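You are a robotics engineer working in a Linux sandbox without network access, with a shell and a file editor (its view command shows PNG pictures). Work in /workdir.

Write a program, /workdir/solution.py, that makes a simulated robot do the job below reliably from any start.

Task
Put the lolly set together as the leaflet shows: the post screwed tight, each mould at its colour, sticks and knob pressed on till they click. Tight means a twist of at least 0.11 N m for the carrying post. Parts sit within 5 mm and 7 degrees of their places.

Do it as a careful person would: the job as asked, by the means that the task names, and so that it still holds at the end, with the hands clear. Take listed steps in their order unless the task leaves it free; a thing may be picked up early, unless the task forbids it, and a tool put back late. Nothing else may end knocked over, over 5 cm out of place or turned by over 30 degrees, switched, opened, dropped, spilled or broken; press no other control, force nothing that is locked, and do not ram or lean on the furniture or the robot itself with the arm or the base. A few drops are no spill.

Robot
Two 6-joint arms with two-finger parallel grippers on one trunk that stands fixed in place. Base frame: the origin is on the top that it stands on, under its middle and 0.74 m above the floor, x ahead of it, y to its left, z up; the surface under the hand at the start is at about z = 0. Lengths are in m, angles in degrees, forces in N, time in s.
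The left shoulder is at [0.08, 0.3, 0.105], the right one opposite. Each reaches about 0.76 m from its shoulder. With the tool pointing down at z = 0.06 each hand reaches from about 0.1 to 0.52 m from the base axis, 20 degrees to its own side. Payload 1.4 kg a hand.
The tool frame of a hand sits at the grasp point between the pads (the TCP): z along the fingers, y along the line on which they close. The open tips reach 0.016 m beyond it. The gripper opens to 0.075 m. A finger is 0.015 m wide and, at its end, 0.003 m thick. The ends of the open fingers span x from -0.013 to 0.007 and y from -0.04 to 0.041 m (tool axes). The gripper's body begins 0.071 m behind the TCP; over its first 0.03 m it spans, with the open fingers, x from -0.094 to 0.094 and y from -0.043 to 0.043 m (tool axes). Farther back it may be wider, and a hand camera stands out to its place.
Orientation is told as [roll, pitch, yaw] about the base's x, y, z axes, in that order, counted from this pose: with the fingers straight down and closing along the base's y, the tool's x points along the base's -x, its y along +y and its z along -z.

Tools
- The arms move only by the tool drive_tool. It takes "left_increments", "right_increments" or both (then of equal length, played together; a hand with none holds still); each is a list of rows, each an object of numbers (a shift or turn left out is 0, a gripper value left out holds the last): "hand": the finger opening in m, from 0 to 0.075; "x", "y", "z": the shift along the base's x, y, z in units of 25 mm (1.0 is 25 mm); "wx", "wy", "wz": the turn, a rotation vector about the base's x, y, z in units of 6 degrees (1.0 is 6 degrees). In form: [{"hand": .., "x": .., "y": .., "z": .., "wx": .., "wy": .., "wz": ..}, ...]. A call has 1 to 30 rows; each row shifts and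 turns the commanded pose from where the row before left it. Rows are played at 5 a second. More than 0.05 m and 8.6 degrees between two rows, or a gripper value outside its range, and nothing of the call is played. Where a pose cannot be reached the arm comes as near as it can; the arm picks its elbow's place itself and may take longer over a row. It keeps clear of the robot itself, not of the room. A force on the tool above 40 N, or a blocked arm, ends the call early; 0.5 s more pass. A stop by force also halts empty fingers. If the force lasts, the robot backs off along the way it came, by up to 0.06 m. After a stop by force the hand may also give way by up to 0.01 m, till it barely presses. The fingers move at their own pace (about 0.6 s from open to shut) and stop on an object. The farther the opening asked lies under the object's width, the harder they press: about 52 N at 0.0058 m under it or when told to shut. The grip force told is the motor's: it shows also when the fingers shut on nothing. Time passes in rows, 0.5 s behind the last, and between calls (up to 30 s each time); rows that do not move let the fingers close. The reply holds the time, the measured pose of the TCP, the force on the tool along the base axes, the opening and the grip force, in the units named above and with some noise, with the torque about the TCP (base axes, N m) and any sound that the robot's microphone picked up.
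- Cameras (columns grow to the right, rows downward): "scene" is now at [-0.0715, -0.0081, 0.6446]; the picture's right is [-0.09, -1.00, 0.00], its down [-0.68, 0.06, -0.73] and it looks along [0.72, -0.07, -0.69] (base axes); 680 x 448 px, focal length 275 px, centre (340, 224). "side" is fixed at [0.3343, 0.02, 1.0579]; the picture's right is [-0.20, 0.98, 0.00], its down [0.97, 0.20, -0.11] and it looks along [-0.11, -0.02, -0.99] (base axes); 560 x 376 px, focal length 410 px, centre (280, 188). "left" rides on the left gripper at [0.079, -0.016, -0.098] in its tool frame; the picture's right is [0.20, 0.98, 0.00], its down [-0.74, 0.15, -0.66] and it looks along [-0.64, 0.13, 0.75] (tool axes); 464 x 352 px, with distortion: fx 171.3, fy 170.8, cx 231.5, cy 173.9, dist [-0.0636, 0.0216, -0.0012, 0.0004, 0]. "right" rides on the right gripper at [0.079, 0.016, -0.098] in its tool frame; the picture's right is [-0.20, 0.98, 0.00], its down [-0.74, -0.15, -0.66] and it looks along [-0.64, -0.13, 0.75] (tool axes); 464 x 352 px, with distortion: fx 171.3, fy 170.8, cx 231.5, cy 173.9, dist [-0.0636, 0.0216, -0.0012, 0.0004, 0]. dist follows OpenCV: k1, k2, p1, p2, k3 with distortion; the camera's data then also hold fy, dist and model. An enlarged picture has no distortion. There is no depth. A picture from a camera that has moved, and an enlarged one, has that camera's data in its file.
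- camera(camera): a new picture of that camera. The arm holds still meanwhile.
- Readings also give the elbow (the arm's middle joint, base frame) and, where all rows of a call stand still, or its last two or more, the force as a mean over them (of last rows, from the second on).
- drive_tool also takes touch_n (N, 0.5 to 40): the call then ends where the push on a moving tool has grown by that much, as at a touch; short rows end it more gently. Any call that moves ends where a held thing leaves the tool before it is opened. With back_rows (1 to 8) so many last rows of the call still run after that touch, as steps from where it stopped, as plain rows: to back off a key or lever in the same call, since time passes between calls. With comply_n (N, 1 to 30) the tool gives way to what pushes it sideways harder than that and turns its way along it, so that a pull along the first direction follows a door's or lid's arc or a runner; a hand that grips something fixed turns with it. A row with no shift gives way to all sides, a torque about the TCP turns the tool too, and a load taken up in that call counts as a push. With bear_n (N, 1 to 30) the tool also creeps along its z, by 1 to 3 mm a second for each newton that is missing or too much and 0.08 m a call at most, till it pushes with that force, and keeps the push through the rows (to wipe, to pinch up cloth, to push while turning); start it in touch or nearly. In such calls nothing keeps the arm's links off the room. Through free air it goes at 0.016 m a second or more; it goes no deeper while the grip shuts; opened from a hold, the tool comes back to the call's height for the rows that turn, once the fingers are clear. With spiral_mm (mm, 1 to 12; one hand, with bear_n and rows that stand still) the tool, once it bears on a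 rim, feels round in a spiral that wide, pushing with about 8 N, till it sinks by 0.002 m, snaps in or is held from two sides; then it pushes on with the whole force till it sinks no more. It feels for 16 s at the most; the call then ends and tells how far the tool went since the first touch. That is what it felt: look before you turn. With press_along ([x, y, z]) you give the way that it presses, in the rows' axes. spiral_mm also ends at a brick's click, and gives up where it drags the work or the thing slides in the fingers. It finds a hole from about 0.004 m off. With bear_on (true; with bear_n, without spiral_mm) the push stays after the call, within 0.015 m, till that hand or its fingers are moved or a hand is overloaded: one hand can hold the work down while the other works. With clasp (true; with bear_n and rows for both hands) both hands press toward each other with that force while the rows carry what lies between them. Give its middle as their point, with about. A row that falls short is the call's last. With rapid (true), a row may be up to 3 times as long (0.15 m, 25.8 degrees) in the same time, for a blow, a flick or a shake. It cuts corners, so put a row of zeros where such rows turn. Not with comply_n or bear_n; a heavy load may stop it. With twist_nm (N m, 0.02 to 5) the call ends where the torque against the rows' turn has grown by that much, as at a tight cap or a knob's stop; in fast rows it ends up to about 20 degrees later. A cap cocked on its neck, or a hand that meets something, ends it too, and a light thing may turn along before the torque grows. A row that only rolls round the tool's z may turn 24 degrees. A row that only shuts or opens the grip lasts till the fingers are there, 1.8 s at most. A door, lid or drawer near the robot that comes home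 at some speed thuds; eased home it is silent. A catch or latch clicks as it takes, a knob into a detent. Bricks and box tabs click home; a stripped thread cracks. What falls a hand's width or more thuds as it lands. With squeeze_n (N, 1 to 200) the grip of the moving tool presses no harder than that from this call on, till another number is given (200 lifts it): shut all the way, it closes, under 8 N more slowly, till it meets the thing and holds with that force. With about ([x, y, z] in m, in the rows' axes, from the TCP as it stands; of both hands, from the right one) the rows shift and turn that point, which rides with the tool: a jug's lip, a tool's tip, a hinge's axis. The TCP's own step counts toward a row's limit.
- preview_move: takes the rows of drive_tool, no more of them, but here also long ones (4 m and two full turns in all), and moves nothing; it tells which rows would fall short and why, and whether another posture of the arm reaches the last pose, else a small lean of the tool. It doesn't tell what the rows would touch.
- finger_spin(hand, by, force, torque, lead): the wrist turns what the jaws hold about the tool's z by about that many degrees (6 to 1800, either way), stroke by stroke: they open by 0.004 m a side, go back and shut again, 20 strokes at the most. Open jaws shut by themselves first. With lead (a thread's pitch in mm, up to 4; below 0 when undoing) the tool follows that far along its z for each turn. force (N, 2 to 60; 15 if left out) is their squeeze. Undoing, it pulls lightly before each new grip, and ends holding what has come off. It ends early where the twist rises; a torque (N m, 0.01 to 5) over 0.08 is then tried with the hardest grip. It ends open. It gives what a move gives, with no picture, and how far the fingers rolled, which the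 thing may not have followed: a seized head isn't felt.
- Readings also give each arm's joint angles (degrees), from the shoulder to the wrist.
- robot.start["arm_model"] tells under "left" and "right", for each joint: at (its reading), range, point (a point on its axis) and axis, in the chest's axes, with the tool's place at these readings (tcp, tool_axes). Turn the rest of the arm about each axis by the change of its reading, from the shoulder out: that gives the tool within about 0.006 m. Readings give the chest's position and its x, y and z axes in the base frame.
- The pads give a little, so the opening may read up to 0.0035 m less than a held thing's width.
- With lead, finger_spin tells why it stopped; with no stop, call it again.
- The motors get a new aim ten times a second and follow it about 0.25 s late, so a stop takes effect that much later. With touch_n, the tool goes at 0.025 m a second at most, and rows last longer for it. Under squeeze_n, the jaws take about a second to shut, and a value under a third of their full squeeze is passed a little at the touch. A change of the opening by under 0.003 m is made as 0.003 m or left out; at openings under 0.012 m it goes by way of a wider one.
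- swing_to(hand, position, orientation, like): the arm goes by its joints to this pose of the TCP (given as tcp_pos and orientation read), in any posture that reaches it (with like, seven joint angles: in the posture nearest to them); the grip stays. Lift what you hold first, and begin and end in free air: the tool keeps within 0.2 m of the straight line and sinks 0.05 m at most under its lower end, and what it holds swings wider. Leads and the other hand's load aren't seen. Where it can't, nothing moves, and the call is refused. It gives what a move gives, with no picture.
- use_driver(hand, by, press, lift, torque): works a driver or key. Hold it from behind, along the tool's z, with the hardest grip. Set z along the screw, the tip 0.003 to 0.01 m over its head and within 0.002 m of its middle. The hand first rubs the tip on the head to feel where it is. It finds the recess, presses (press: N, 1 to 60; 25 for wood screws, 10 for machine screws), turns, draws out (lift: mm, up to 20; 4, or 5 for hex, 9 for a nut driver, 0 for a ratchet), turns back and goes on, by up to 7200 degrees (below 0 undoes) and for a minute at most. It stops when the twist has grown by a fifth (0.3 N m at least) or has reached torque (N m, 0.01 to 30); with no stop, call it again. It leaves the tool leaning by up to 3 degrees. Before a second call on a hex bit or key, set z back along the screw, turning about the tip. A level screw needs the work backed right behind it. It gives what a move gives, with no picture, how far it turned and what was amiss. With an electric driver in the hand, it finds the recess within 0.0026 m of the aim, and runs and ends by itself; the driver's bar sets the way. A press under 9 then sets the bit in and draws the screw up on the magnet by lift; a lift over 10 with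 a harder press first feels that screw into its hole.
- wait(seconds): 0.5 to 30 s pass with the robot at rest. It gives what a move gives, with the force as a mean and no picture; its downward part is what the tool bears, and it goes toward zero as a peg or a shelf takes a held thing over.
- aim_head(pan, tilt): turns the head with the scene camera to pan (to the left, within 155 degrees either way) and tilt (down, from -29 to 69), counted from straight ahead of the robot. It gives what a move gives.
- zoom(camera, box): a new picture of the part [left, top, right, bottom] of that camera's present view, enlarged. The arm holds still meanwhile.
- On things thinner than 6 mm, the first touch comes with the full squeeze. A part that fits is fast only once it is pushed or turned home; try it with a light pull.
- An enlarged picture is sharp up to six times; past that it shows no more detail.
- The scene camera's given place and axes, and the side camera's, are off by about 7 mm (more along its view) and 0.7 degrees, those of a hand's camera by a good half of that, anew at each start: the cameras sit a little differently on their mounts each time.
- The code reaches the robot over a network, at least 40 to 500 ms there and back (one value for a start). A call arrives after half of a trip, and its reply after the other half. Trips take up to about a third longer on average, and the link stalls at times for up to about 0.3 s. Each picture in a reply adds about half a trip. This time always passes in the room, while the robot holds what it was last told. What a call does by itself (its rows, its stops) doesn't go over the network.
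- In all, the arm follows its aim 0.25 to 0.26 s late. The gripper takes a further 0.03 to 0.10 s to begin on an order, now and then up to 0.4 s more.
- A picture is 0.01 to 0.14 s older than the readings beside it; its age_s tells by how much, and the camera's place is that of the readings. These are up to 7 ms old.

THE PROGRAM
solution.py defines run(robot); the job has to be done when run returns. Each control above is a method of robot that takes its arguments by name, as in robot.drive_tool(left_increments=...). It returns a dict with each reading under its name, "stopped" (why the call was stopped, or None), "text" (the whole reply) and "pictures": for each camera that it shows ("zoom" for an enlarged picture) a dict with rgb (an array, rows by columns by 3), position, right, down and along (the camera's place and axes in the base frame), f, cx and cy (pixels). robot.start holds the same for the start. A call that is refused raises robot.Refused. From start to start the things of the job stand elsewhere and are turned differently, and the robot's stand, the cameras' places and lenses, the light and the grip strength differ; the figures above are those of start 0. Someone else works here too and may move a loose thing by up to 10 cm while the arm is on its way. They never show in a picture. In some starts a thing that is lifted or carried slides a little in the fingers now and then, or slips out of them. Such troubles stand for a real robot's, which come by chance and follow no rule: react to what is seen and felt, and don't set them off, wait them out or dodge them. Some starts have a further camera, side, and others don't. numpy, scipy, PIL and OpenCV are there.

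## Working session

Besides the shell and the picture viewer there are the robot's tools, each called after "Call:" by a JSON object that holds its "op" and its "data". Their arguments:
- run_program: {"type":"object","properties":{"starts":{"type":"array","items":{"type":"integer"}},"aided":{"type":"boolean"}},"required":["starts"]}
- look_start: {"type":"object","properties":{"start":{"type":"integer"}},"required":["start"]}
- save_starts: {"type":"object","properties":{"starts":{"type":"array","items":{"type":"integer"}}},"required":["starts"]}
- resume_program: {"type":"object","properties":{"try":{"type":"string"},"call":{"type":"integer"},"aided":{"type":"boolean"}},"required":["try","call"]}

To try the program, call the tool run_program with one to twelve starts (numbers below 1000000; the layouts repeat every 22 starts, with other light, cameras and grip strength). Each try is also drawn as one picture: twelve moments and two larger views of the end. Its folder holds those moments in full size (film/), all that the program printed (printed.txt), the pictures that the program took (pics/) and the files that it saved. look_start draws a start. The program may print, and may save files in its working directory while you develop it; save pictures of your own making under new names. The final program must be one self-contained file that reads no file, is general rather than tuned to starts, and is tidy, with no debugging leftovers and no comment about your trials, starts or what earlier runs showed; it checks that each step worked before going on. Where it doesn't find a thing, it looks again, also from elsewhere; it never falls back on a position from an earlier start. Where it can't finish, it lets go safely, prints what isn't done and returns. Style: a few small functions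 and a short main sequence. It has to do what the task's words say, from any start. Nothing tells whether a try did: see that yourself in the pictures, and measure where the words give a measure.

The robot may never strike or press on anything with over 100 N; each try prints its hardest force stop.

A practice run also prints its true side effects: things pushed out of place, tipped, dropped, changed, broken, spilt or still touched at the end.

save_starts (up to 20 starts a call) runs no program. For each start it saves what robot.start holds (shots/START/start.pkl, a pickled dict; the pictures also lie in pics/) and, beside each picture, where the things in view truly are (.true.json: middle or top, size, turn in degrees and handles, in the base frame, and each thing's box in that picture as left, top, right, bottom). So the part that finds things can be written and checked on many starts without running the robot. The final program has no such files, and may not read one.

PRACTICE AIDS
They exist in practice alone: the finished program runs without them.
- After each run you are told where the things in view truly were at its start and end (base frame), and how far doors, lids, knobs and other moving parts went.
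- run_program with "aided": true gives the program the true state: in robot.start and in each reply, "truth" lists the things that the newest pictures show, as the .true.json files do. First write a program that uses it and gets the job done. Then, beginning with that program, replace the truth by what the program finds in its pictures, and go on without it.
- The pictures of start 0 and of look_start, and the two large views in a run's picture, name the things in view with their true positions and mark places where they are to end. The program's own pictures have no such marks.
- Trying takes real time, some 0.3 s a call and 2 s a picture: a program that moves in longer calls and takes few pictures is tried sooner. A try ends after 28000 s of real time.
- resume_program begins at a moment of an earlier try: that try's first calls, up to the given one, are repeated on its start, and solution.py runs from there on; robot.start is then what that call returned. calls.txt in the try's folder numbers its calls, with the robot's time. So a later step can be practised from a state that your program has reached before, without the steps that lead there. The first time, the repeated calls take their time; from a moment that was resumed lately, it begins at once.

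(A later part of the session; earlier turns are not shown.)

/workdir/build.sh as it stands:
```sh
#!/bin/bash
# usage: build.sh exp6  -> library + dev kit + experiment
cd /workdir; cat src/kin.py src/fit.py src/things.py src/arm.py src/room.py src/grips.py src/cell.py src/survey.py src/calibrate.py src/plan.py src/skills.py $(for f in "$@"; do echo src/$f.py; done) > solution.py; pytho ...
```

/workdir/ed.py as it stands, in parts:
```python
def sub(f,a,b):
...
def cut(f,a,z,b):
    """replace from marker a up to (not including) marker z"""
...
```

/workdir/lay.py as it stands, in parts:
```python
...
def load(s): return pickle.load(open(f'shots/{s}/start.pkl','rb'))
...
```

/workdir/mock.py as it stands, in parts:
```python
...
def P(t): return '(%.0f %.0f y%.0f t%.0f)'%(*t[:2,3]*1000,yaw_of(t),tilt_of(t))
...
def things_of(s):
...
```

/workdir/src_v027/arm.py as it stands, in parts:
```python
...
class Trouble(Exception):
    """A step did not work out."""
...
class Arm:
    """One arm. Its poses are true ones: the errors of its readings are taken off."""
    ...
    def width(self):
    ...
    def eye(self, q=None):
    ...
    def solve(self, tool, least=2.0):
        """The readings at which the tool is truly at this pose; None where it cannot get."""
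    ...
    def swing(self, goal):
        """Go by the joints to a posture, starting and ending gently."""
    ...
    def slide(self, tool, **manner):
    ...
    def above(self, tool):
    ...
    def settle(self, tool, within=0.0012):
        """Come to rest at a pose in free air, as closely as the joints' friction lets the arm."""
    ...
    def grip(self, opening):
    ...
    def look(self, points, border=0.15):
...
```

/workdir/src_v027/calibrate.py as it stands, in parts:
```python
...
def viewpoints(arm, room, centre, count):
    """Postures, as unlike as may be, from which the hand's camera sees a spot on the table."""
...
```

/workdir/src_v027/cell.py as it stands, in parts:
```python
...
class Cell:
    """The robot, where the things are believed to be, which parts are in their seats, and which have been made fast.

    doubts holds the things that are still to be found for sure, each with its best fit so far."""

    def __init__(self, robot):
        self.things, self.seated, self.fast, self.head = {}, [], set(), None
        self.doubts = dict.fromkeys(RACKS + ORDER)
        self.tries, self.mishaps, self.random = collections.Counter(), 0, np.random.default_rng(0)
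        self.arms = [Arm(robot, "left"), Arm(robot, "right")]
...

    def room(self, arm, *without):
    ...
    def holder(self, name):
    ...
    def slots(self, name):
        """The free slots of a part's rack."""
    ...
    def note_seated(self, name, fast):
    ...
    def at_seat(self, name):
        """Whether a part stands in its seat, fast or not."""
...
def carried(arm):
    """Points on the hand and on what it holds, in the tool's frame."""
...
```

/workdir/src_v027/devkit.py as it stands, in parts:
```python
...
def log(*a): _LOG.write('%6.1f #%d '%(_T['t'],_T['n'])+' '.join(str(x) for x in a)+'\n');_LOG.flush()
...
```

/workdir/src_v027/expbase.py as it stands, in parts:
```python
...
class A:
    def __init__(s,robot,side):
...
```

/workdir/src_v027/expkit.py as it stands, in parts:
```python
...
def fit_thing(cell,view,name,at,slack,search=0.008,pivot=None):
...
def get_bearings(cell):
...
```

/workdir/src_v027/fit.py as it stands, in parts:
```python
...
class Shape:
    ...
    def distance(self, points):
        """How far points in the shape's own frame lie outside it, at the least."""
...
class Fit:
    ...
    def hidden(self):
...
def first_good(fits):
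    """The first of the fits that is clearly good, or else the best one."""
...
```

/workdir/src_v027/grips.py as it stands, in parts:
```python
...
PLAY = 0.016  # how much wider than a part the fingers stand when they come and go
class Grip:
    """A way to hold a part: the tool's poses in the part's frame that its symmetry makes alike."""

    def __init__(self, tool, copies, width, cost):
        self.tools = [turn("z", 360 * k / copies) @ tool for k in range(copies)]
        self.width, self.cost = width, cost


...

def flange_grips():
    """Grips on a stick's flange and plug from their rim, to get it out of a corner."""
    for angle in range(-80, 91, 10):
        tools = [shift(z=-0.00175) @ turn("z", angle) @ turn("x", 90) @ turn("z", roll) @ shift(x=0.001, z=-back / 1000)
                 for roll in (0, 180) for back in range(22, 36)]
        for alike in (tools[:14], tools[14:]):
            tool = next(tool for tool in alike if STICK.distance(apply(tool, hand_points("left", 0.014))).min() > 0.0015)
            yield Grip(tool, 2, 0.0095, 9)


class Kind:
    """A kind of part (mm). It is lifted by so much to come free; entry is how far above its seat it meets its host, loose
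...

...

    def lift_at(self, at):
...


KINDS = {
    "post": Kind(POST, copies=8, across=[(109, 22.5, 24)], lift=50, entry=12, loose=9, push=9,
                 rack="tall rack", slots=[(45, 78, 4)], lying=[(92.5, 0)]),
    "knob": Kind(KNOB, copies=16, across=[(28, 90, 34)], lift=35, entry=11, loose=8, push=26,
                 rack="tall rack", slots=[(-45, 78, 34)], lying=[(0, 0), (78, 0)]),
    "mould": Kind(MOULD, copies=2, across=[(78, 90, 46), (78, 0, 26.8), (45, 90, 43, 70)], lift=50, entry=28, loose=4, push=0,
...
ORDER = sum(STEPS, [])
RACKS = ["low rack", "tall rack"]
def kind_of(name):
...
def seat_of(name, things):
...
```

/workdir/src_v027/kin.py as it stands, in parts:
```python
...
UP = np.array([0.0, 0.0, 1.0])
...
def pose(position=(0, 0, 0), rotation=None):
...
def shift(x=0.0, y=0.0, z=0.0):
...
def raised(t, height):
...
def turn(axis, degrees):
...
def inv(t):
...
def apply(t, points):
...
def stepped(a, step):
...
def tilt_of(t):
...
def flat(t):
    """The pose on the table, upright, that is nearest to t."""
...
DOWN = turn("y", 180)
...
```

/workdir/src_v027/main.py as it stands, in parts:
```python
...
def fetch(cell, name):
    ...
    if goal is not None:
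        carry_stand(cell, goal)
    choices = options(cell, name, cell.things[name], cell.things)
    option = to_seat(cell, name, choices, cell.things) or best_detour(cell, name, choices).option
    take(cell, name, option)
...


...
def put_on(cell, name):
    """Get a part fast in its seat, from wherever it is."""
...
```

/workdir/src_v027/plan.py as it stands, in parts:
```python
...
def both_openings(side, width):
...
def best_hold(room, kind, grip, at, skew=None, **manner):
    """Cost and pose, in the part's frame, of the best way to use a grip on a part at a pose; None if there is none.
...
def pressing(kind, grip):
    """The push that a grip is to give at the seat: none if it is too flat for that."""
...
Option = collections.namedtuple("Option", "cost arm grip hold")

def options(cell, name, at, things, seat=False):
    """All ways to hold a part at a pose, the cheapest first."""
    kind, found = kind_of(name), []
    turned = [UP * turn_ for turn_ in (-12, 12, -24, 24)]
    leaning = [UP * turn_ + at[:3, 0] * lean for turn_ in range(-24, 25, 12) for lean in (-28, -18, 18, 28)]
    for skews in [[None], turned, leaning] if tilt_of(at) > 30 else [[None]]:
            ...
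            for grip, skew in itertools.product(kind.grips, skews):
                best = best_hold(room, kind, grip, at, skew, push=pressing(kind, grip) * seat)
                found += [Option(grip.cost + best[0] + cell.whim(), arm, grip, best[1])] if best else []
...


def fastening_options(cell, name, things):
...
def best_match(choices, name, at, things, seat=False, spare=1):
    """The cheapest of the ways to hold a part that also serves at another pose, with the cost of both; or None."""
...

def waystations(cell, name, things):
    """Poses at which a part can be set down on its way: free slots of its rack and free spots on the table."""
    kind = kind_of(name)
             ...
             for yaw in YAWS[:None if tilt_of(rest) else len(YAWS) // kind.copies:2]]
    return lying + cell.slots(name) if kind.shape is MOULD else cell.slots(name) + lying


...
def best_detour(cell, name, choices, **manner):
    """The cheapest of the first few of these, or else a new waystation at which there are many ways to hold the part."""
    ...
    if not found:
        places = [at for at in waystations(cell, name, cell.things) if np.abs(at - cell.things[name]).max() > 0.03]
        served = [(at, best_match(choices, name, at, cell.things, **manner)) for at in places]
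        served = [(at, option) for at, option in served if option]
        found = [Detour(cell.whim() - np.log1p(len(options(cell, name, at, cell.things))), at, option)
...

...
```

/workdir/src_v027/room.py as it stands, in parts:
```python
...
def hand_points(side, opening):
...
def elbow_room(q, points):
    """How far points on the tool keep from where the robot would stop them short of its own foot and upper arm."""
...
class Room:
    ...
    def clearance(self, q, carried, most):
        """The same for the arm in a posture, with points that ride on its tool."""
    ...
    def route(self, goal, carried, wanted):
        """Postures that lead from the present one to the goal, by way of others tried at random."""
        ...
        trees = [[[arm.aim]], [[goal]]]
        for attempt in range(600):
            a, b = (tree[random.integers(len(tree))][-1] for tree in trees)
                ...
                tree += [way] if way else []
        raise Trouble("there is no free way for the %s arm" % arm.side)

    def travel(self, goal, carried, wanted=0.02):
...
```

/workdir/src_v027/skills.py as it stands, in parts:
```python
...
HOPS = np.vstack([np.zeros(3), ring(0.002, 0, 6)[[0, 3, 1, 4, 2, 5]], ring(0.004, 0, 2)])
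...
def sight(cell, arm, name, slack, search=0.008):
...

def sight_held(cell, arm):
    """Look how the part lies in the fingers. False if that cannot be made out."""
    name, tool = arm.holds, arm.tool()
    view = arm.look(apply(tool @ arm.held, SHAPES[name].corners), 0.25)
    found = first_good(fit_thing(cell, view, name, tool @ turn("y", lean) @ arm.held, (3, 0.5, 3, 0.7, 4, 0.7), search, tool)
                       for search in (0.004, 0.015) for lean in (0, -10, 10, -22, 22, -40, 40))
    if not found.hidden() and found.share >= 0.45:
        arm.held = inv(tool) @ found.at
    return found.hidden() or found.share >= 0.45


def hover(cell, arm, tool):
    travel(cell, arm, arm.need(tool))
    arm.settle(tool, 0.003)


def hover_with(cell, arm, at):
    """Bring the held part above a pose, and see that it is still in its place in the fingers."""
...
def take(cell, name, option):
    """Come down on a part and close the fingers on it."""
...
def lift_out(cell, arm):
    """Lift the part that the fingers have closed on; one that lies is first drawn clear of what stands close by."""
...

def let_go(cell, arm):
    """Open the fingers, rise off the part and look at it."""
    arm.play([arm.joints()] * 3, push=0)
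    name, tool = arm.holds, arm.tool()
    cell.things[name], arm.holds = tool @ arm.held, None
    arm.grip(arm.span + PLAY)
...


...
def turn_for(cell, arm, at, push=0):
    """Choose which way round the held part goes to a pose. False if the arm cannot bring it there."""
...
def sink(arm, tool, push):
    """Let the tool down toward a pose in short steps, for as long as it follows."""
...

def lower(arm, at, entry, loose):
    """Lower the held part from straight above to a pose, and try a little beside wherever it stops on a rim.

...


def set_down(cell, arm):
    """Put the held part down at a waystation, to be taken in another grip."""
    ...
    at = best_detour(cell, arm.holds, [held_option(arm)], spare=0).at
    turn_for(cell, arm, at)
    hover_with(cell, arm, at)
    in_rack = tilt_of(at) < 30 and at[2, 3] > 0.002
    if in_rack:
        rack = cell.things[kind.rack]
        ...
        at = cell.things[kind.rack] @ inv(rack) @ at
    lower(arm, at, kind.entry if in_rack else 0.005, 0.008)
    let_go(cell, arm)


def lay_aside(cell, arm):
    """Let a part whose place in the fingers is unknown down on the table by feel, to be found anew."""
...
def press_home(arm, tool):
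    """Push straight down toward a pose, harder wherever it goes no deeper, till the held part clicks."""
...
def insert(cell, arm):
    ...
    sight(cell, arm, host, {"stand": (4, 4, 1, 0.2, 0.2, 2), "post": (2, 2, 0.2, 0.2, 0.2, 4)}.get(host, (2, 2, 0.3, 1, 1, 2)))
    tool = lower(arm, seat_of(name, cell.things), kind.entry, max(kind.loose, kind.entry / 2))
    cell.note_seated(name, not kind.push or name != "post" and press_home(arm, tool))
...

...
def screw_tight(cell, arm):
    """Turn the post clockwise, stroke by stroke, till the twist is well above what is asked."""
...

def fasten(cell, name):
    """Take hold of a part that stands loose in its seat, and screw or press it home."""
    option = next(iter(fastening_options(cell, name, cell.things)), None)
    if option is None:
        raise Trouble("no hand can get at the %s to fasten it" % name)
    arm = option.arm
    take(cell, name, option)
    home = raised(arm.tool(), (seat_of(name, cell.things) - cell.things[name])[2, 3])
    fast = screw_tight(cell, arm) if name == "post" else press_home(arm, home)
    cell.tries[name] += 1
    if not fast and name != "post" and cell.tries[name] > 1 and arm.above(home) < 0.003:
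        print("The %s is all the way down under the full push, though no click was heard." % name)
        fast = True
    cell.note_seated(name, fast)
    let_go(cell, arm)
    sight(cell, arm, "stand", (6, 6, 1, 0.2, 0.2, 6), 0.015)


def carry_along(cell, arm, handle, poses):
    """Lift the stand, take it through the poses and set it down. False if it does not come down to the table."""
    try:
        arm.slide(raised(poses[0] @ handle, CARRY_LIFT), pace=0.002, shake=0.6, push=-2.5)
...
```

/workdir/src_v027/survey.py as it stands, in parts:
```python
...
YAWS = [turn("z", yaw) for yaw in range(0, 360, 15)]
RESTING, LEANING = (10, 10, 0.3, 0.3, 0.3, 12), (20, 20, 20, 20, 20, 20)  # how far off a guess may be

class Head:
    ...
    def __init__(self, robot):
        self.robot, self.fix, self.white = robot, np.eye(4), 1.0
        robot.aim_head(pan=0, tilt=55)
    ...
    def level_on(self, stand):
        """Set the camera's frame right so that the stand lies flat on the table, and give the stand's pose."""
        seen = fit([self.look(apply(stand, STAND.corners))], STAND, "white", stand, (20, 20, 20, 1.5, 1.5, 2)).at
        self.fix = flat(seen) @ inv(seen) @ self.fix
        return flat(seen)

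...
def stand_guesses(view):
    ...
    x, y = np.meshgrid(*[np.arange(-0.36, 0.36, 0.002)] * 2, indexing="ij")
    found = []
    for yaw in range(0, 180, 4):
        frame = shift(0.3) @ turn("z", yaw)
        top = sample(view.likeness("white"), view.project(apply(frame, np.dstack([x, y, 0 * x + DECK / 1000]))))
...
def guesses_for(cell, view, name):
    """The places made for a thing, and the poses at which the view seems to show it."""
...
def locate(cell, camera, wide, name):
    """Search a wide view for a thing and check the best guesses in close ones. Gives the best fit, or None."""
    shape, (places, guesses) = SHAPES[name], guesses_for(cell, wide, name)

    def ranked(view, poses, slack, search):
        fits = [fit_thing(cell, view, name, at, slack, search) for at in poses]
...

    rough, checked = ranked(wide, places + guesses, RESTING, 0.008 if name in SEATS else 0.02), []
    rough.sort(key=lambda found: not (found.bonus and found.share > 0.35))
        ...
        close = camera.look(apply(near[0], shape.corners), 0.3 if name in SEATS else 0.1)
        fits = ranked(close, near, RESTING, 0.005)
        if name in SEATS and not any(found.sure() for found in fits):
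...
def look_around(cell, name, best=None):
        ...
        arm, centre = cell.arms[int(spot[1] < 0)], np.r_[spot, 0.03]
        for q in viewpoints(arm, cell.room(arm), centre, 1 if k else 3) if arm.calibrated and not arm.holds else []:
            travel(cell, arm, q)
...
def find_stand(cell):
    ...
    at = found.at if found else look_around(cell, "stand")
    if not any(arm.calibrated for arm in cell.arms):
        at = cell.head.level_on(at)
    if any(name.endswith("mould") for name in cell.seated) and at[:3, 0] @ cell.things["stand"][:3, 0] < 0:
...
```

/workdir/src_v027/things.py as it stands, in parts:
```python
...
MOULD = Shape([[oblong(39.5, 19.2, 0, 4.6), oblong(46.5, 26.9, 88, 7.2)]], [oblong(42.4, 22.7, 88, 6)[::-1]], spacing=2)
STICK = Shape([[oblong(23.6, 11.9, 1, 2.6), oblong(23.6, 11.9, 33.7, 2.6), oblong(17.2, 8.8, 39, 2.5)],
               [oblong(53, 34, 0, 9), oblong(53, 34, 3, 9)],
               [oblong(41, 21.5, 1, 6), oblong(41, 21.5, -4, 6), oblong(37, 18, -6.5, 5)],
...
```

```bash
cd /workdir; cat > p31.py <<'E'
from ed import *
# A: the stand is searched with the head's depth error in mind
sub('survey','''RESTING, LEANING = (10, 10, 0.3, 0.3, 0.3, 12), (20, 20, 20, 20, 20, 20)  # how far off a guess may be''',
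'''# How far off a guess may be: for a thing at rest, for one that leans, and in a camera that is not yet set right.
RESTING, LEANING, UNLEVELLED = (10, 10, 0.3, 0.3, 0.3, 12), (20, 20, 20, 20, 20, 20), (20, 20, 25, 1.5, 1.5, 12)''')
sub('survey','''STAND, "white", stand, (20, 20, 20, 1.5, 1.5, 2)).at''','''STAND, "white", stand, UNLEVELLED).at''')
sub('survey','''    shape, (places, guesses) = SHAPES[name], guesses_for(cell, wide, name)
''','''    shape, (places, guesses) = SHAPES[name], guesses_for(cell, wide, name)
    usual = RESTING if cell.head.levelled else UNLEVELLED
''')
sub('survey','ranked(wide, places + guesses, RESTING, 0.008','ranked(wide, places + guesses, usual, 0.008')
sub('survey','fits = ranked(close, near, RESTING, 0.005)','fits = ranked(close, near, usual, 0.005)')
sub('survey','self.robot, self.fix, self.white = robot, np.eye(4), 1.0','self.robot, self.fix, self.white, self.levelled = robot, np.eye(4), 1.0, False')
sub('survey','        self.fix = flat(seen) @ inv(seen) @ self.fix\n','        self.fix, self.levelled = flat(seen) @ inv(seen) @ self.fix, True\n')
sub('survey','''    if not any(arm.calibrated for arm in cell.arms):
        at =''','''    if not cell.head.levelled:
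        at =''')
sub('survey','''        for q in viewpoints(arm, cell.room(arm), centre, 1 if k else 3) if arm.calibrated and not arm.holds else []:''',
'''        for q in [] if arm.holds else viewpoints(arm, cell.room(arm), centre, 1 if k else 3):''')
# F: a narrower way if there is no wide one
sub('room','''        raise Trouble("there is no free way for the %s arm" % arm.side)
''','''        if wanted < 0.01:
            raise Trouble("there is no free way for the %s arm" % arm.side)
        return self.route(goal, carried, 0.6 * wanted)
''')
sub('room','for attempt in range(600):','for attempt in range(400):')
# flange pinch
cut('grips','def flange_grips():','class Kind:','''def flange_grips():
    """Grips on the rim of a stick's flange, beside the plug, to get it out of a corner."""
    for angle, roll in itertools.product(range(-80, 91, 10), (0, 180)):
        facing = shift(z=0.0015) @ turn("z", angle) @ turn("x", 90) @ turn("z", roll)
        tools = (facing @ shift(x=0.001, z=-back / 2000) for back in range(50, 90))
        yield Grip(next(tool for tool in tools if STICK.distance(apply(tool, hand_points("left", 0.0075))).min() > 0.0012),
                   2, 0.003, 9)


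''')
# planning: lying parts rest on the table; tighter grips when there are no others
sub('plan','''    found = []
    for hold in grip.tools:
        tool = at @ hold''','''    found, at = [], raised(at, max(0, -apply(at, kind.shape.corners)[:, 2].min()))
    for hold in grip.tools:
        tool = at @ hold''')
sub('plan','def options(cell, name, at, things, seat=False):','def options(cell, name, at, things, seat=False, spare=1):')
sub('plan','best = best_hold(room, kind, grip, at, skew, push=pressing(kind, grip) * seat)','best = best_hold(room, kind, grip, at, skew, push=pressing(kind, grip) * seat, spare=spare)')
sub('plan','''def waystations(cell, name, things):
    """Poses at which a part can be set down on its way: free slots of its rack and free spots on the table."""''',
'''def waystations(cell, name, things):
    """New poses at which a part can be set down on its way: free slots of its rack and free spots on the table."""''')
sub('plan','''    return lying + cell.slots(name) if kind.shape is MOULD else cell.slots(name) + lying
''','''    return [at for at in (lying + cell.slots(name) if kind.shape is MOULD else cell.slots(name) + lying)
            if all(np.abs(at - been)[:3].dot((0.05, 0.05, 0.05, 1)).max() > 0.01 for been in cell.stops[name][-3:])]
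''')
sub('plan','''        places = [at for at in waystations(cell, name, cell.things) if np.abs(at - cell.things[name]).max() > 0.03]
        served = [(at, best_match(choices, name, at, cell.things, **manner)) for at in places]
''','''        served = [(at, best_match(choices, name, at, cell.things, **manner)) for at in waystations(cell, name, cell.things)]
''')
sub('cell','''    doubts holds the things that are still to be found for sure, each with its best fit so far."""''',
'''    doubts holds the things that are still to be found for sure, each with its best fit so far, and stops the waystations
    at which each part has been set down."""''')
sub('cell','''        self.doubts = dict.fromkeys(RACKS + ORDER)
''','''        self.doubts, self.stops = dict.fromkeys(RACKS + ORDER), collections.defaultdict(list)
''')
sub('main','''    choices = options(cell, name, cell.things[name], cell.things)
    option =''','''    choices = (not cell.stops[name] and options(cell, name, cell.things[name], cell.things)
               or options(cell, name, cell.things[name], cell.things, spare=0))
    option =''')
sub('skills','''    turn_for(cell, arm, at)
    hover_with(cell, arm, at)
''','''    turn_for(cell, arm, at)
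    hover_with(cell, arm, at)
    cell.stops[arm.holds].append(at)
''')
# D: a second look where the part stops short
cut('skills','def sight_held(cell, arm):','def hover(cell','''def sight_held(cell, arm):
    """Look how the part lies in the fingers, where it may have slid or swung. False if that cannot be made out."""
    name, tool = arm.holds, arm.tool()
    view = arm.look(apply(tool @ arm.held, SHAPES[name].corners), 0.25)
    guesses = ((tool @ turn("y", lean) @ arm.held @ shift(z=-drop), search)
               for drop, search in ((0, 0.004), (0, 0.012), (0.014, 0.008)) for lean in (0, -10, 10, -22, 22, -40, 40))
    found = first_good(fit_thing(cell, view, name, at, (3, 0.5, 3, 0.7, 4, 0.7), search, tool) for at, search in guesses)
    if not found.hidden() and found.share >= 0.45:
        arm.held = inv(tool) @ found.at
    return found.hidden() or found.share >= 0.45


''')
cut('skills','def lower(arm','def set_down(','''def check_held(cell, arm):
    """See that the part has not slid in the fingers since the last look."""
    before, shape = arm.held, SHAPES[arm.holds]
    if not sight_held(cell, arm) or np.abs(apply(before, shape.corners) - apply(arm.held, shape.corners)).max() > 0.004:
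        raise Trouble("the %s has slid in the fingers" % arm.holds)


def lower(cell, arm, at, entry, loose):
    """Lower the held part from straight above to a pose, and try a little beside wherever it stops on a rim.

    Gives the tool's pose for the part to be all the way down."""
    outward = turn("z", np.degrees(np.arctan2(*(at - arm.base)[1::-1, 3])))
    arm.slide(raised(at, kind_of(arm.holds).lift_at(at)) @ inv(arm.held), shake=1)
    for count, hop in enumerate(HOPS):
        tool = pose(apply(outward, hop)) @ at @ inv(arm.held)
        arm.slide(raised(tool, entry + 0.007), shake=1)
        arm.settle(raised(tool, entry + 0.007), 0.0008)
        if count:
            check_held(cell, arm)
        sink(arm, tool, 0)
        sink(arm, tool, 2.5)
        if arm.above(tool) < (loose if count else min(loose, 0.014)) or arm.clicked:
            return tool
        arm.slide(raised(arm.tool(), 0.004), push=0)
    raise Trouble("the %s does not come down where it should" % arm.holds)


''')
sub('skills','    lower(arm, at, kind.entry if in_rack','    lower(cell, arm, at, kind.entry if in_rack')
sub('skills','tool = lower(arm, seat_of','tool = lower(cell, arm, seat_of')
# C: a click as the fingers open counts
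sub('skills','''    let_go(cell, arm)
    if not cell.at_seat(name):
        raise Trouble("the %s has not stayed in its seat" % name)
''','''    let_go(cell, arm)
    if not cell.at_seat(name):
        raise Trouble("the %s has not stayed in its seat" % name)
    cell.note_seated(name, name != "post" and arm.clicked)
''')
cut('skills','def fasten(cell, name):','def carry_along(','''def fasten(cell, name):
    """Take hold of a part that stands loose in its seat, and screw or press it home. One that jams is to come out again."""
    option = next(iter(fastening_options(cell, name, cell.things)), None)
    if option is None:
        raise Trouble("no hand can get at the %s to fasten it" % name)
    arm = option.arm
    take(cell, name, option)
    home = raised(arm.tool(), (seat_of(name, cell.things) - cell.things[name])[2, 3])
    cell.note_seated(name, screw_tight(cell, arm) if name == "post" else press_home(arm, home))
    let_go(cell, arm)
    if name != "post" and name not in cell.fast:
        cell.tries[name] += 1
        off = inv(seat_of(name, cell.things)) @ cell.things[name]
        if not arm.clicked and (off[2, 3] > 0.002 or tilt_of(off) > 4):
            cell.seated.remove(name)
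        elif arm.clicked or cell.tries[name] > 1:
            cell.note_seated(name, True)
    sight(cell, arm, "stand", (6, 6, 1, 0.2, 0.2, 6), 0.015)


''')
E
cat ed.py; grep -n "tries" src/*.py | grep -v exp
```

```text
def sub(f,a,b):
    f='/workdir/src/'+f+'.py';s=open(f).read();assert s.count(a)==1,(f,s.count(a),a);open(f,'w').write(s.replace(a,b))
def cut(f,a,z,b):
    """replace from marker a up to (not including) marker z"""
    f='/workdir/src/'+f+'.py';s=open(f).read();i=s.index(a);j=s.index(z,i) if z else len(s);open(f,'w').write(s[:i]+b+s[j:])
src/cell.py:13:        self.tries, self.mishaps, self.random = collections.Counter(), 0, np.random.default_rng(0)
src/skills.py:245:    cell.tries[name] += 1
src/skills.py:246:    if not fast and name != "post" and cell.tries[name] > 1 and arm.above(home) < 0.003:
```

```bash
cd /workdir; python - <<'E'
s=open('p31.py').read()
s=s.replace('''        elif arm.clicked or cell.tries[name] > 1:
            cell.note_seated(name, True)
''','''        elif arm.clicked or cell.tries[name] > 1:
            cell.note_seated(name, True)
            if not arm.clicked:
                print("The %s is all the way down under the full push, though no click was heard." % name)
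''')
s+='''
sub('skills',"""    arm.settle(tool(0), 0.0015)
    arm.grip(0)
    if abs(arm.width() - grip.width + 0.001) > 0.004:
        raise Trouble("the fingers missed the %s" % name)
    arm.holds, arm.span, arm.clicked = name, grip.width, False
""","""    arm.settle(tool(0), 0.0015)
    arm.clicked = False
    arm.grip(0)
    if not grip.width - 0.005 < arm.width() < max(grip.width + 0.003, 0.012):
        raise Trouble("the fingers missed the %s" % name)
    arm.holds, arm.span = name, max(grip.width, arm.width())
""")
sub('main',"""        except Trouble as trouble:
            print("Looking again, because", trouble)""","""        except (Trouble, cell.robot.Refused, ValueError, cv2.error) as trouble:
            print("Looking again, because", trouble)""")
sub('cell',"self.things, self.seated, self.fast, self.head = {}, [], set(), None","self.robot, self.things, self.seated, self.fast, self.head = robot, {}, [], set(), None")
'''
open('p31.py','w').write(s)
E
python p31.py && cat src/exp13.py src/expbase.py | head -70; cat dev.py
```

```text
def run(robot):
    cell=Cell(robot);rise(cell);rng=np.random.default_rng(int(abs(robot.start['right_tcp_pos'][0])*1e4));out=[]
    arm=cell.arms[1];q0=np.array([-10,-10,90,70,0,0.]);arm.swing(q0);arm.grip(0.03)
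    t=time.time()
    for k in range(500):
        while True:
            q=rng.uniform((-100,-75,120,20,-50,-115),(100,30,174,87,50,115))
            p=forward(arm.base,q)[:3,3]-arm.base[:3,3]
            if np.hypot(*p[:2])<0.15 and 0<p[2]<0.2: break
        mid=np.r_[q[0],q0[1:4],q[4:]]
        qs=[q0+(mid-q0)*a for a in np.linspace(0,1,7)[1:]]+[mid+(q-mid)*a for a in np.r_[.2,.35,np.linspace(.45,1,22)]]
        rows=[];at=arm.order
        for x in qs:
            s=step_between(at,forward(arm.base,x));at=forward(arm.base,x)
            rows.append(dict(zip(("x","y","z","wx","wy","wz"),np.r_[s[:3]/.025,np.degrees(s[3:])/6].tolist())))
        try: r=robot.preview_move(right_increments=rows)
        except robot.Refused as e: out.append((qs,'REFUSED '+str(e)));continue
        out.append((qs,r['text']))
        if time.time()-t>400: break
    pickle.dump(out,open('prev.pkl','wb'));print(len(out),out[0][1][:600])
import pickle
np.set_printoptions(precision=2,suppress=True,linewidth=200)
class A:
    def __init__(s,robot,side):
        s.robot,s.side=robot,side;s.base=shift(.06,.3 if side=='left' else -.3)
        s.cmd=read_pose(robot.start,side);s.r=robot.start;s.cam=robot.start['pictures'][side]
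        s.mount=inv(s.cmd)@campose(s.cam)
    def play(s,poses,hand=None,**kw):
        for i in range(0,len(poses),30):
            rows=[]
            for p in poses[i:i+30]:
                d=step_between(s.cmd,p);s.cmd=p
                rows.append(dict(zip(('x','y','z','wx','wy','wz'),map(float,np.r_[d[:3]/.025,np.degrees(d[3:])/6]))))
            if hand is not None: rows[0]['hand']=hand
            s.r=s.robot.drive_tool(**{s.side+'_increments':rows},**kw)
            if s.r['stopped'] or any('reach' in k for k in s.r): print('!!',s.r['stopped'],[v for k,v in s.r.items() if 'reach' in k])
        return s.r
    def go(s,T,hand=None,speed=1,**kw):
        a,b=inverse(s.base,s.cmd),inverse(s.base,T)
        if margin(b)<0: print('unreach',b)
        ps=[forward(s.base,a+(b-a)*k) for k in np.linspace(0,1,21)]
        d=np.array([step_between(u,v) for u,v in zip(ps,ps[1:])])
        n=int(np.ceil(max(np.linalg.norm(d[:,:3],axis=1).max()*20/.035,np.degrees(np.linalg.norm(d[:,3:],axis=1).max())*20/7.5,.1)/speed))
        return s.play([forward(s.base,a+(b-a)*k) for k in np.linspace(0,1,n+1)[1:]],hand,**kw)
    def line(s,T,n=None,hand=None,**kw):
        d=step_between(s.cmd,T);c=s.cmd
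        n=n or int(np.ceil(max(np.linalg.norm(d[:3])/.012,np.degrees(np.linalg.norm(d[3:]))/4,.1)))
        return s.play([stepped(c,d*k) for k in np.linspace(0,1,n+1)[1:]],hand,**kw)
    def at(s): return read_pose(s.r,s.side)
    def q(s): return inverse(s.base,s.at())
    def zoom(s,p,size,cam=None):
        c=inv(s.at()@s.mount) if cam is None else inv(campose(cam));k=s.cam if cam is None else cam
        v=apply(c,p);u=k['cx']+k['f']*v[0]/v[2];w=k['cy']+k['f']*v[1]/v[2];H,W=k['rgb'].shape[:2]
        h=min(k['f']*size/v[2]/2,H/2);hw=h*W/H;u=np.clip(u,hw,W-hw);w=np.clip(w,h,H-h)
        return s.robot.zoom(camera=s.side if cam is None else 'scene',box=[int(u-hw),int(w-h),int(u+hw),int(w+h)])
def campose(p): return pose(p['position'],np.array([p['right'],p['down'],p['along']]).T)
def tool(p,yaw=0,tilt=0): return pose(p)@turn('z',yaw)@turn('y',-tilt)@DOWN
def true_pose(t): return pose(t['centre'])@turn('z',t['yaw'])@shift(z=-t['size'][2]/2)
import sys,pickle,glob,json
from tile import tile
def lib(*names):
    g={}
    for n in names: exec(compile(open(f'/workdir/src/{n}.py').read(),f'/workdir/src/{n}.py','exec'),g)
    return g
def draw(g,view,items,k=2):
    import cv2,numpy as np
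    im=cv2.resize(np.clip(view.rgb,0,255).astype('u1')[:,:,::-1],None,fx=k,fy=k,interpolation=cv2.INTER_CUBIC)
    for shape,at,col in items:
        for p in g['visible_edges'](view,shape,at)[2]: cv2.circle(im,tuple(np.round(((p+.5)*k-.5)*16).astype(int)),16,col,-1,cv2.LINE_AA,4)
    return im
```

```bash
cd /workdir; cat > src/exp14.py <<'E'

_grip=Arm.grip
def grip(s,o):
    _grip(s,o)
    if o==0: log('  closed w%.1f'%(s.width()*1000))
Arm.grip=grip
LIMIT[0]=14
def corner(cell,name,rng):
    for k in range(8):
        try:
            arm=cell.holder(name)
            if not arm:
                choices=options(cell,name,cell.things[name],cell.things) or options(cell,name,cell.things[name],cell.things,spare=0)
                if k:
                    fl=[o for o in choices if o.grip.cost==9]
                    choices=[fl[i] for i in rng.permutation(len(fl))[:3]] or choices
                o=best_detour(cell,name,choices).option;arm=o.arm
                log('GRIP',k,'w%.0f'%(o.grip.width*1000),'from',o.hold[:3,3]*1000,'tooltilt %.0f'%tilt_of(cell.things[name]@o.hold@DOWN))
                take(cell,name,o);lift_out(cell,arm)
            if sight_held(cell,arm): set_down(cell,arm)
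            else: lay_aside(cell,arm);get_bearings(cell)
        except Trouble as t:
            print('trouble',k,t);get_bearings(cell)
        if _T['t']>1300: break
_travel=travel_alone;DROPPED=set();RNG=[None]
def travel_drop(cell,arm,q):
    if arm.holds and arm.holds not in DROPPED:
        DROPPED.add(arm.holds);way=[arm.aim]+cell.room(arm).route(q,carried(arm),0.02);u=RNG[0].uniform(0,len(way)-1)
        for w in way[1:int(u)+1]: arm.swing(w)
        arm.swing(way[int(u)]+(way[int(u)+1]-way[int(u)])*(u%1))
        log('DROP',arm.holds,P(arm.tool()@arm.held));print('drop',arm.holds)
        _grip(arm,arm.width()+.012);_grip(arm,0);raise Trouble('dropped')
    _travel(cell,arm,q)
_assemble=assemble
def assemble(cell):
    global travel_alone
    rng=RNG[0]=np.random.default_rng(int(abs(cell.robot.start['right_tcp_pos'][0])*1e4))
    get_bearings(cell)
    lying=[n for n in ORDER if 'stick' in n and tilt_of(cell.things[n])>30]
    if lying: return corner(cell,lying[0],rng)
    travel_alone=travel_drop
    for _ in range(12):
        try:
            get_bearings(cell)
            for name in ['post','knob','yellow mould','yellow stick']:
                if _T['t']>2000: return
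                put_on(cell,name)
            return
        except Trouble as t: print('again',t);cell.mishaps+=1
E
./build.sh main devkit expkit exp14 && time python fl.py 3 && (time python mock.py 3 & python mock.py 11; wait)
```

```text
['39', '39', '39', '39', '39', '39', '38', '38', '37', '37', '35', '35', '32', '32', '30', '30', '28', '28', '30', '30', '32', '32', '35', '35', '37', '37', '38', '38', '39', '39', '39', '39', '39', '39', '38', '38']
2.167741298675537
11 cpu 49s sim 1904s calls 684 pp:r20 pp:r20 kk:r25 ym:l30 om:l45 rm:l20 |(378 -55 y103 t0) kk:r35 ys:l50 os:r45 rs:r87 
   Looking again, because there is no free way for the right arm @put_on:82>deliver:70>set_down:152>hover_with:43>hover:37>travel:93>travel_alone:103>travel:115>route:112>route:112>route:111 via(216 -113 y-150 t108) rs:r75 rs:r20 |(248 -35 y-175 t0) kk:r40 pm:l0 bm:l50 gm:l20 |(348 -55 y-62 t0) kk:l40 ps:r20 bs:l75 bs:r45 gs:r25 
   The lolly set is put together.
3 cpu 53s sim 1093s calls 413 pp:r45 pp:l25 kk:r45 kk:l30 |(316 5 y42 t0) kk:l40 kk:l30 ym:l35 om:l50 rm:l35 |(306 5 y139 t0) kk:r40 ys:r20 os:r55 
   Looking again, because there is no way to take the red stick anywhere @put_on:88>fetch:58>best_detour:146 
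   Looking again, because there is no way to take the red stick anywhere @put_on:88>fetch:58>best_detour:146 
   Looking again, because there is no way to take the red stick anywhere @put_on:88>fetch:58>best_detour:146 
   Looking again, because there is no way to take the red stick anywhere @put_on:88>fetch:58>best_detour:146 n.py", line 102, in assemble
    print("Looking again, because", trouble)
    ~~~~~^^^^^^^^^^^^^^^^^^^^^^^^^^^^^^^^^^^
  File "/workdir/mock.py", line 48, in note
    if sum('Looking' in o for o in out)>3: raise RuntimeError
                                           ^^^^^^^^^^^^^^^^^^
RuntimeError

real	0m4.265s
user	0m4.451s
sys	0m0.068s

real	0m55.545s
user	0m53.901s
sys	0m0.982s
```

```bash
cd /workdir; cat > t3.py <<'E'
from mock import *
np.set_printoptions(precision=0,suppress=True,linewidth=200)
s=3;cell=Cell(types.SimpleNamespace(start=load(s)));cell.things=things_of(s);arm=cell.arms[1]
name='red stick';at=cell.things[name];kind=kind_of(name);room=cell.room(arm,name);print(P(at),at[2,3],P(cell.things['tall rack']))
R=[]
for gi,grip in enumerate(kind.grips):
  for hold in grip.tools:
    for turn_ in range(-24,25,12):
      for lean in (0,-28,-18,18,28):
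        tool=stepped(at@hold@shift(z=.008),np.r_[0,0,0,np.radians(UP*turn_+at[:3,0]*lean)])@shift(z=-.008)
        qs=[arm.solve(raised(tool,h),0) for h in (0,.02,.04)]
        if any(q is None for q in qs): continue
        hand=both_openings('right',round(grip.width,4))
        gap=min(room.clearance(q,hand,.012) for q in qs)
        if gap<.002: continue
        own=kind.shape.distance(apply(inv(at)@tool,hand_points('left',grip.width+PLAY))).min()
        er=min(elbow_room(q,hand[::3]) for q in qs)
        R.append((min(gap,own+.002,er+.004),'w%.0f'%(grip.width*1000),'from',hold[:3,3]*1000,'turn',turn_,'lean',lean,'gap %.1f own %.1f elbow %.0f margin %.0f y %.2f tilt %.0f'%(gap*1000,own*1000,er*1000,min(map(margin,qs)),tool[2,1],tilt_of(tool@DOWN))))
for r in sorted(R,key=lambda r:-r[0])[:22]: print(*r[1:])
print(len(R))
E
python t3.py
```

```text
(244 -406 y-11 t108) 0.017373355547812948 (370 -261 y-88 t0)
w3 from [-18.  29.   1.] turn 24 lean -28 gap 2.5 own 0.5 elbow 33 margin 29 y -0.16 tilt 26
w3 from [-24.  27.   1.] turn 12 lean -28 gap 9.8 own 0.1 elbow 5 margin 20 y -0.17 tilt 38
w3 from [-18.  29.   1.] turn 12 lean -28 gap 10.1 own -0.8 elbow 4 margin 27 y -0.17 tilt 29
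w3 from [-12.  30.   1.] turn 24 lean -28 gap 5.7 own -1.0 elbow 33 margin 33 y -0.16 tilt 17
w3 from [-6. 29.  1.] turn 24 lean -28 gap 4.1 own -1.2 elbow 38 margin 28 y -0.16 tilt 10
w3 from [ 4. 30.  1.] turn 12 lean -28 gap 6.5 own -1.9 elbow 50 margin 16 y -0.17 tilt 16
w3 from [-12.  30.   1.] turn 12 lean -28 gap 10.7 own -2.0 elbow 7 margin 34 y -0.17 tilt 20
w3 from [-6. 29.  1.] turn 12 lean -28 gap 9.7 own -2.0 elbow 18 margin 30 y -0.17 tilt 12
w3 from [-1. 28.  1.] turn 12 lean -28 gap 7.5 own -2.4 elbow 36 margin 23 y -0.17 tilt 10
w3 from [-29.  23.   1.] turn 12 lean -28 gap 9.7 own 0.8 elbow -8 margin 14 y -0.17 tilt 48
w3 from [-12.  30.   1.] turn 0 lean -28 gap 2.1 own -2.2 elbow -10 margin 33 y -0.17 tilt 22
11
```

```bash
cd /workdir; cat > p32.py <<'E'
from ed import *
sub('grips','''    def __init__(self, tool, copies, width, cost):
        self.tools = [turn("z", 360 * k / copies) @ tool for k in range(copies)]
        self.width, self.cost = width, cost
''','''    def __init__(self, tool, copies, width, cost, yields=0.005):
        self.tools = [turn("z", 360 * k / copies) @ tool for k in range(copies)]
        self.width, self.cost, self.least = width, cost, width - yields
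''')
sub('grips','''                   2, 0.003, 9)''','''                   2, 0.012, 9, yields=0.014)''')
sub('skills','''    if not grip.width - 0.005 < arm.width() < max(grip.width + 0.003, 0.012):''','''    if not grip.least < arm.width() < grip.width + 0.003:''')
sub('skills','''arm.holds, arm.span = name, max(grip.width, arm.width())''','''arm.holds, arm.span = name, round(arm.width() + 0.001, 3)''')
E
python p32.py; python t3.py | head -14; python fl.py 3;  python fl.py 11; grep -n "span" src/{main,skills,plan,cell}.py
```

```text
(244 -406 y-11 t108) 0.017373355547812948 (370 -261 y-88 t0)
w12 from [-24.  27.   1.] turn 12 lean -28 gap 9.8 own 1.9 elbow 6 margin 20 y -0.17 tilt 38
w12 from [-18.  29.   1.] turn 24 lean -28 gap 2.5 own 1.4 elbow 34 margin 29 y -0.16 tilt 26
w12 from [-18.  29.   1.] turn 12 lean -28 gap 10.1 own 0.1 elbow 6 margin 27 y -0.17 tilt 29
w12 from [ 4. 30.  1.] turn 12 lean -28 gap 2.1 own 0.0 elbow 51 margin 16 y -0.17 tilt 16
w12 from [-12.  30.   1.] turn 24 lean -28 gap 4.0 own -0.7 elbow 34 margin 33 y -0.16 tilt 17
w12 from [-1. 28.  1.] turn 12 lean -28 gap 3.3 own -0.9 elbow 38 margin 23 y -0.17 tilt 10
w12 from [-6. 29.  1.] turn 12 lean -28 gap 5.5 own -1.2 elbow 19 margin 30 y -0.17 tilt 12
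w12 from [-12.  30.   1.] turn 12 lean -28 gap 7.9 own -1.3 elbow 9 margin 34 y -0.17 tilt 20
w12 from [-29.  23.   1.] turn 12 lean -28 gap 9.7 own 3.6 elbow -8 margin 14 y -0.17 tilt 48
w12 from [-12.  30.   1.] turn 0 lean -28 gap 2.1 own -0.3 elbow -8 margin 33 y -0.17 tilt 22
10
['39', '39', '39', '39', '39', '39', '38', '38', '37', '37', '35', '35', '32', '32', '30', '30', '28', '28', '30', '30', '32', '32', '35', '35', '37', '37', '38', '38', '39', '39', '39', '39', '39', '39', '38', '38']
right w12 cost 12.9 tilt 38 [-41. -44. 155.  35. -17. -40.] gap 9.9
2.2373242378234863
['39', '39', '39', '39', '39', '39', '38', '38', '37', '37', '35', '35', '32', '32', '30', '30', '28', '28', '30', '30', '32', '32', '35', '35', '37', '37', '38', '38', '39', '39', '39', '39', '39', '39', '38', '38']
right w11 cost 5.4 tilt 23 [-85. -27. 151.  54. -23.  92.] gap 16.4
right w11 cost 5.5 tilt 18 [-79. -28. 150.  55. -17.  98.] gap 16.7
right w11 cost 6.1 tilt 38 [-70. -30. 151.  46. -36. -68.] gap 9.3
right w11 cost 6.2 tilt 8 [-68. -27. 146.  58.  -7. 109.] gap 17.7
right w11 cost 6.6 tilt 38 [-67. -38. 155.  41. -31. -52.] gap 5.5
right w11 cost 6.9 tilt 38 [-71. -32. 150.  50. -36. -70.] gap 15.3
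right w11 cost 7.0 tilt 28 [-60. -30. 146.  50. -25. -61.] gap 8.9
right w11 cost 7.3 tilt 38 [-69. -39. 153.  45. -32. -54.] gap 12.2
right w11 cost 7.9 tilt 23 [-83. -36. 156.  54. -22. 107.] gap 13.5
right w11 cost 8.5 tilt 28 [-58. -34. 149.  46. -21. -46.] gap 5.7
right w12 cost 13.0 tilt 18 [-86. -38. 150.  57. -14.  38.] gap 4.2
right w12 cost 13.8 tilt 18 [-85. -44. 152.  58. -11.  51.] gap 9.9
right w12 cost 14.0 tilt 21 [-78. -46. 152.  56.  -9.  36.] gap 7.2
0.6271848678588867
src/main.py:23:        if name in cell.seated or abs(arm.width() - arm.span) > 0.005:
src/main.py:27:        arm.grip(max(arm.width(), arm.span) + PLAY * (arm.reply[arm.side + "_grasp_force"] > 3))
src/skills.py:67:    arm.holds, arm.span = name, round(arm.width() + 0.001, 3)
src/skills.py:92:    arm.grip(arm.span + PLAY)
src/skills.py:101:    return Option(0, arm, Grip(inv(arm.held), kind_of(arm.holds).copies, arm.span, 0), inv(arm.held))
src/skills.py:168:    tool = next((tool for tool in tools if rate(room, tool, arm.span, 0.1) is not None), None)
src/skills.py:175:    arm.grip(arm.span + 2 * PLAY)
src/skills.py:208:        angles = itertools.takewhile(lambda a: rate(cell.room(arm), turned(a), arm.span, 0, KINDS["post"].push) is not None,
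src/skills.py:238:        arm.grip(arm.span + PLAY)
src/skills.py:243:        if abs(arm.width() - arm.span) > 0.004:
```

```bash
cd /workdir; python - <<'E'
from ed import *
sub('plan','for turn_ in range(-24, 25, 12) for lean in (-28, -18, 18, 28)]','for turn_ in range(-24, 25, 8) for lean in (-28, -20, -12, 12, 20, 28)]')
sub('plan','turned = [UP * turn_ for turn_ in (-12, 12, -24, 24)]','turned = [UP * turn_ for turn_ in (-8, 8, -16, 16, -24, 24)]')
sub('exp14','''                    fl=[o for o in choices if o.grip.cost==9]
''','''                    at=cell.things[name];fl=[]
                    for _ in range(60):
                        g=KINDS['stick'].grips[-1-rng.integers(36)];a=cell.arms[1];tn,ln=rng.choice([0,8,-8,16,-16]),rng.choice([0,0,12,20,28])*-np.sign(at[2,1])
                        b=best_hold(cell.room(a,name),KINDS['stick'],g,at,UP*tn+at[:3,0]*ln)
                        if b: fl.append(Option(b[0],a,g,b[1]))
''')
sub('exp14',''''tooltilt %.0f'%tilt_of(cell.things[name]@o.hold@DOWN))''',''''tooltilt %.0f'%tilt_of(cell.things[name]@o.hold@DOWN),'skew %.0f'%np.degrees(np.arccos(abs(o.hold[2,1]))))''')
E
python fl.py 3 | tail -n +2; ./build.sh main devkit expkit exp14
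```

```text
right w12 cost 11.5 tilt 37 [-42. -42. 154.  36. -20. -45.] gap 6.9
right w12 cost 15.4 tilt 39 [-76. -41. 164.  42. -36. 111.] gap 5.1
4.7657294273376465
```

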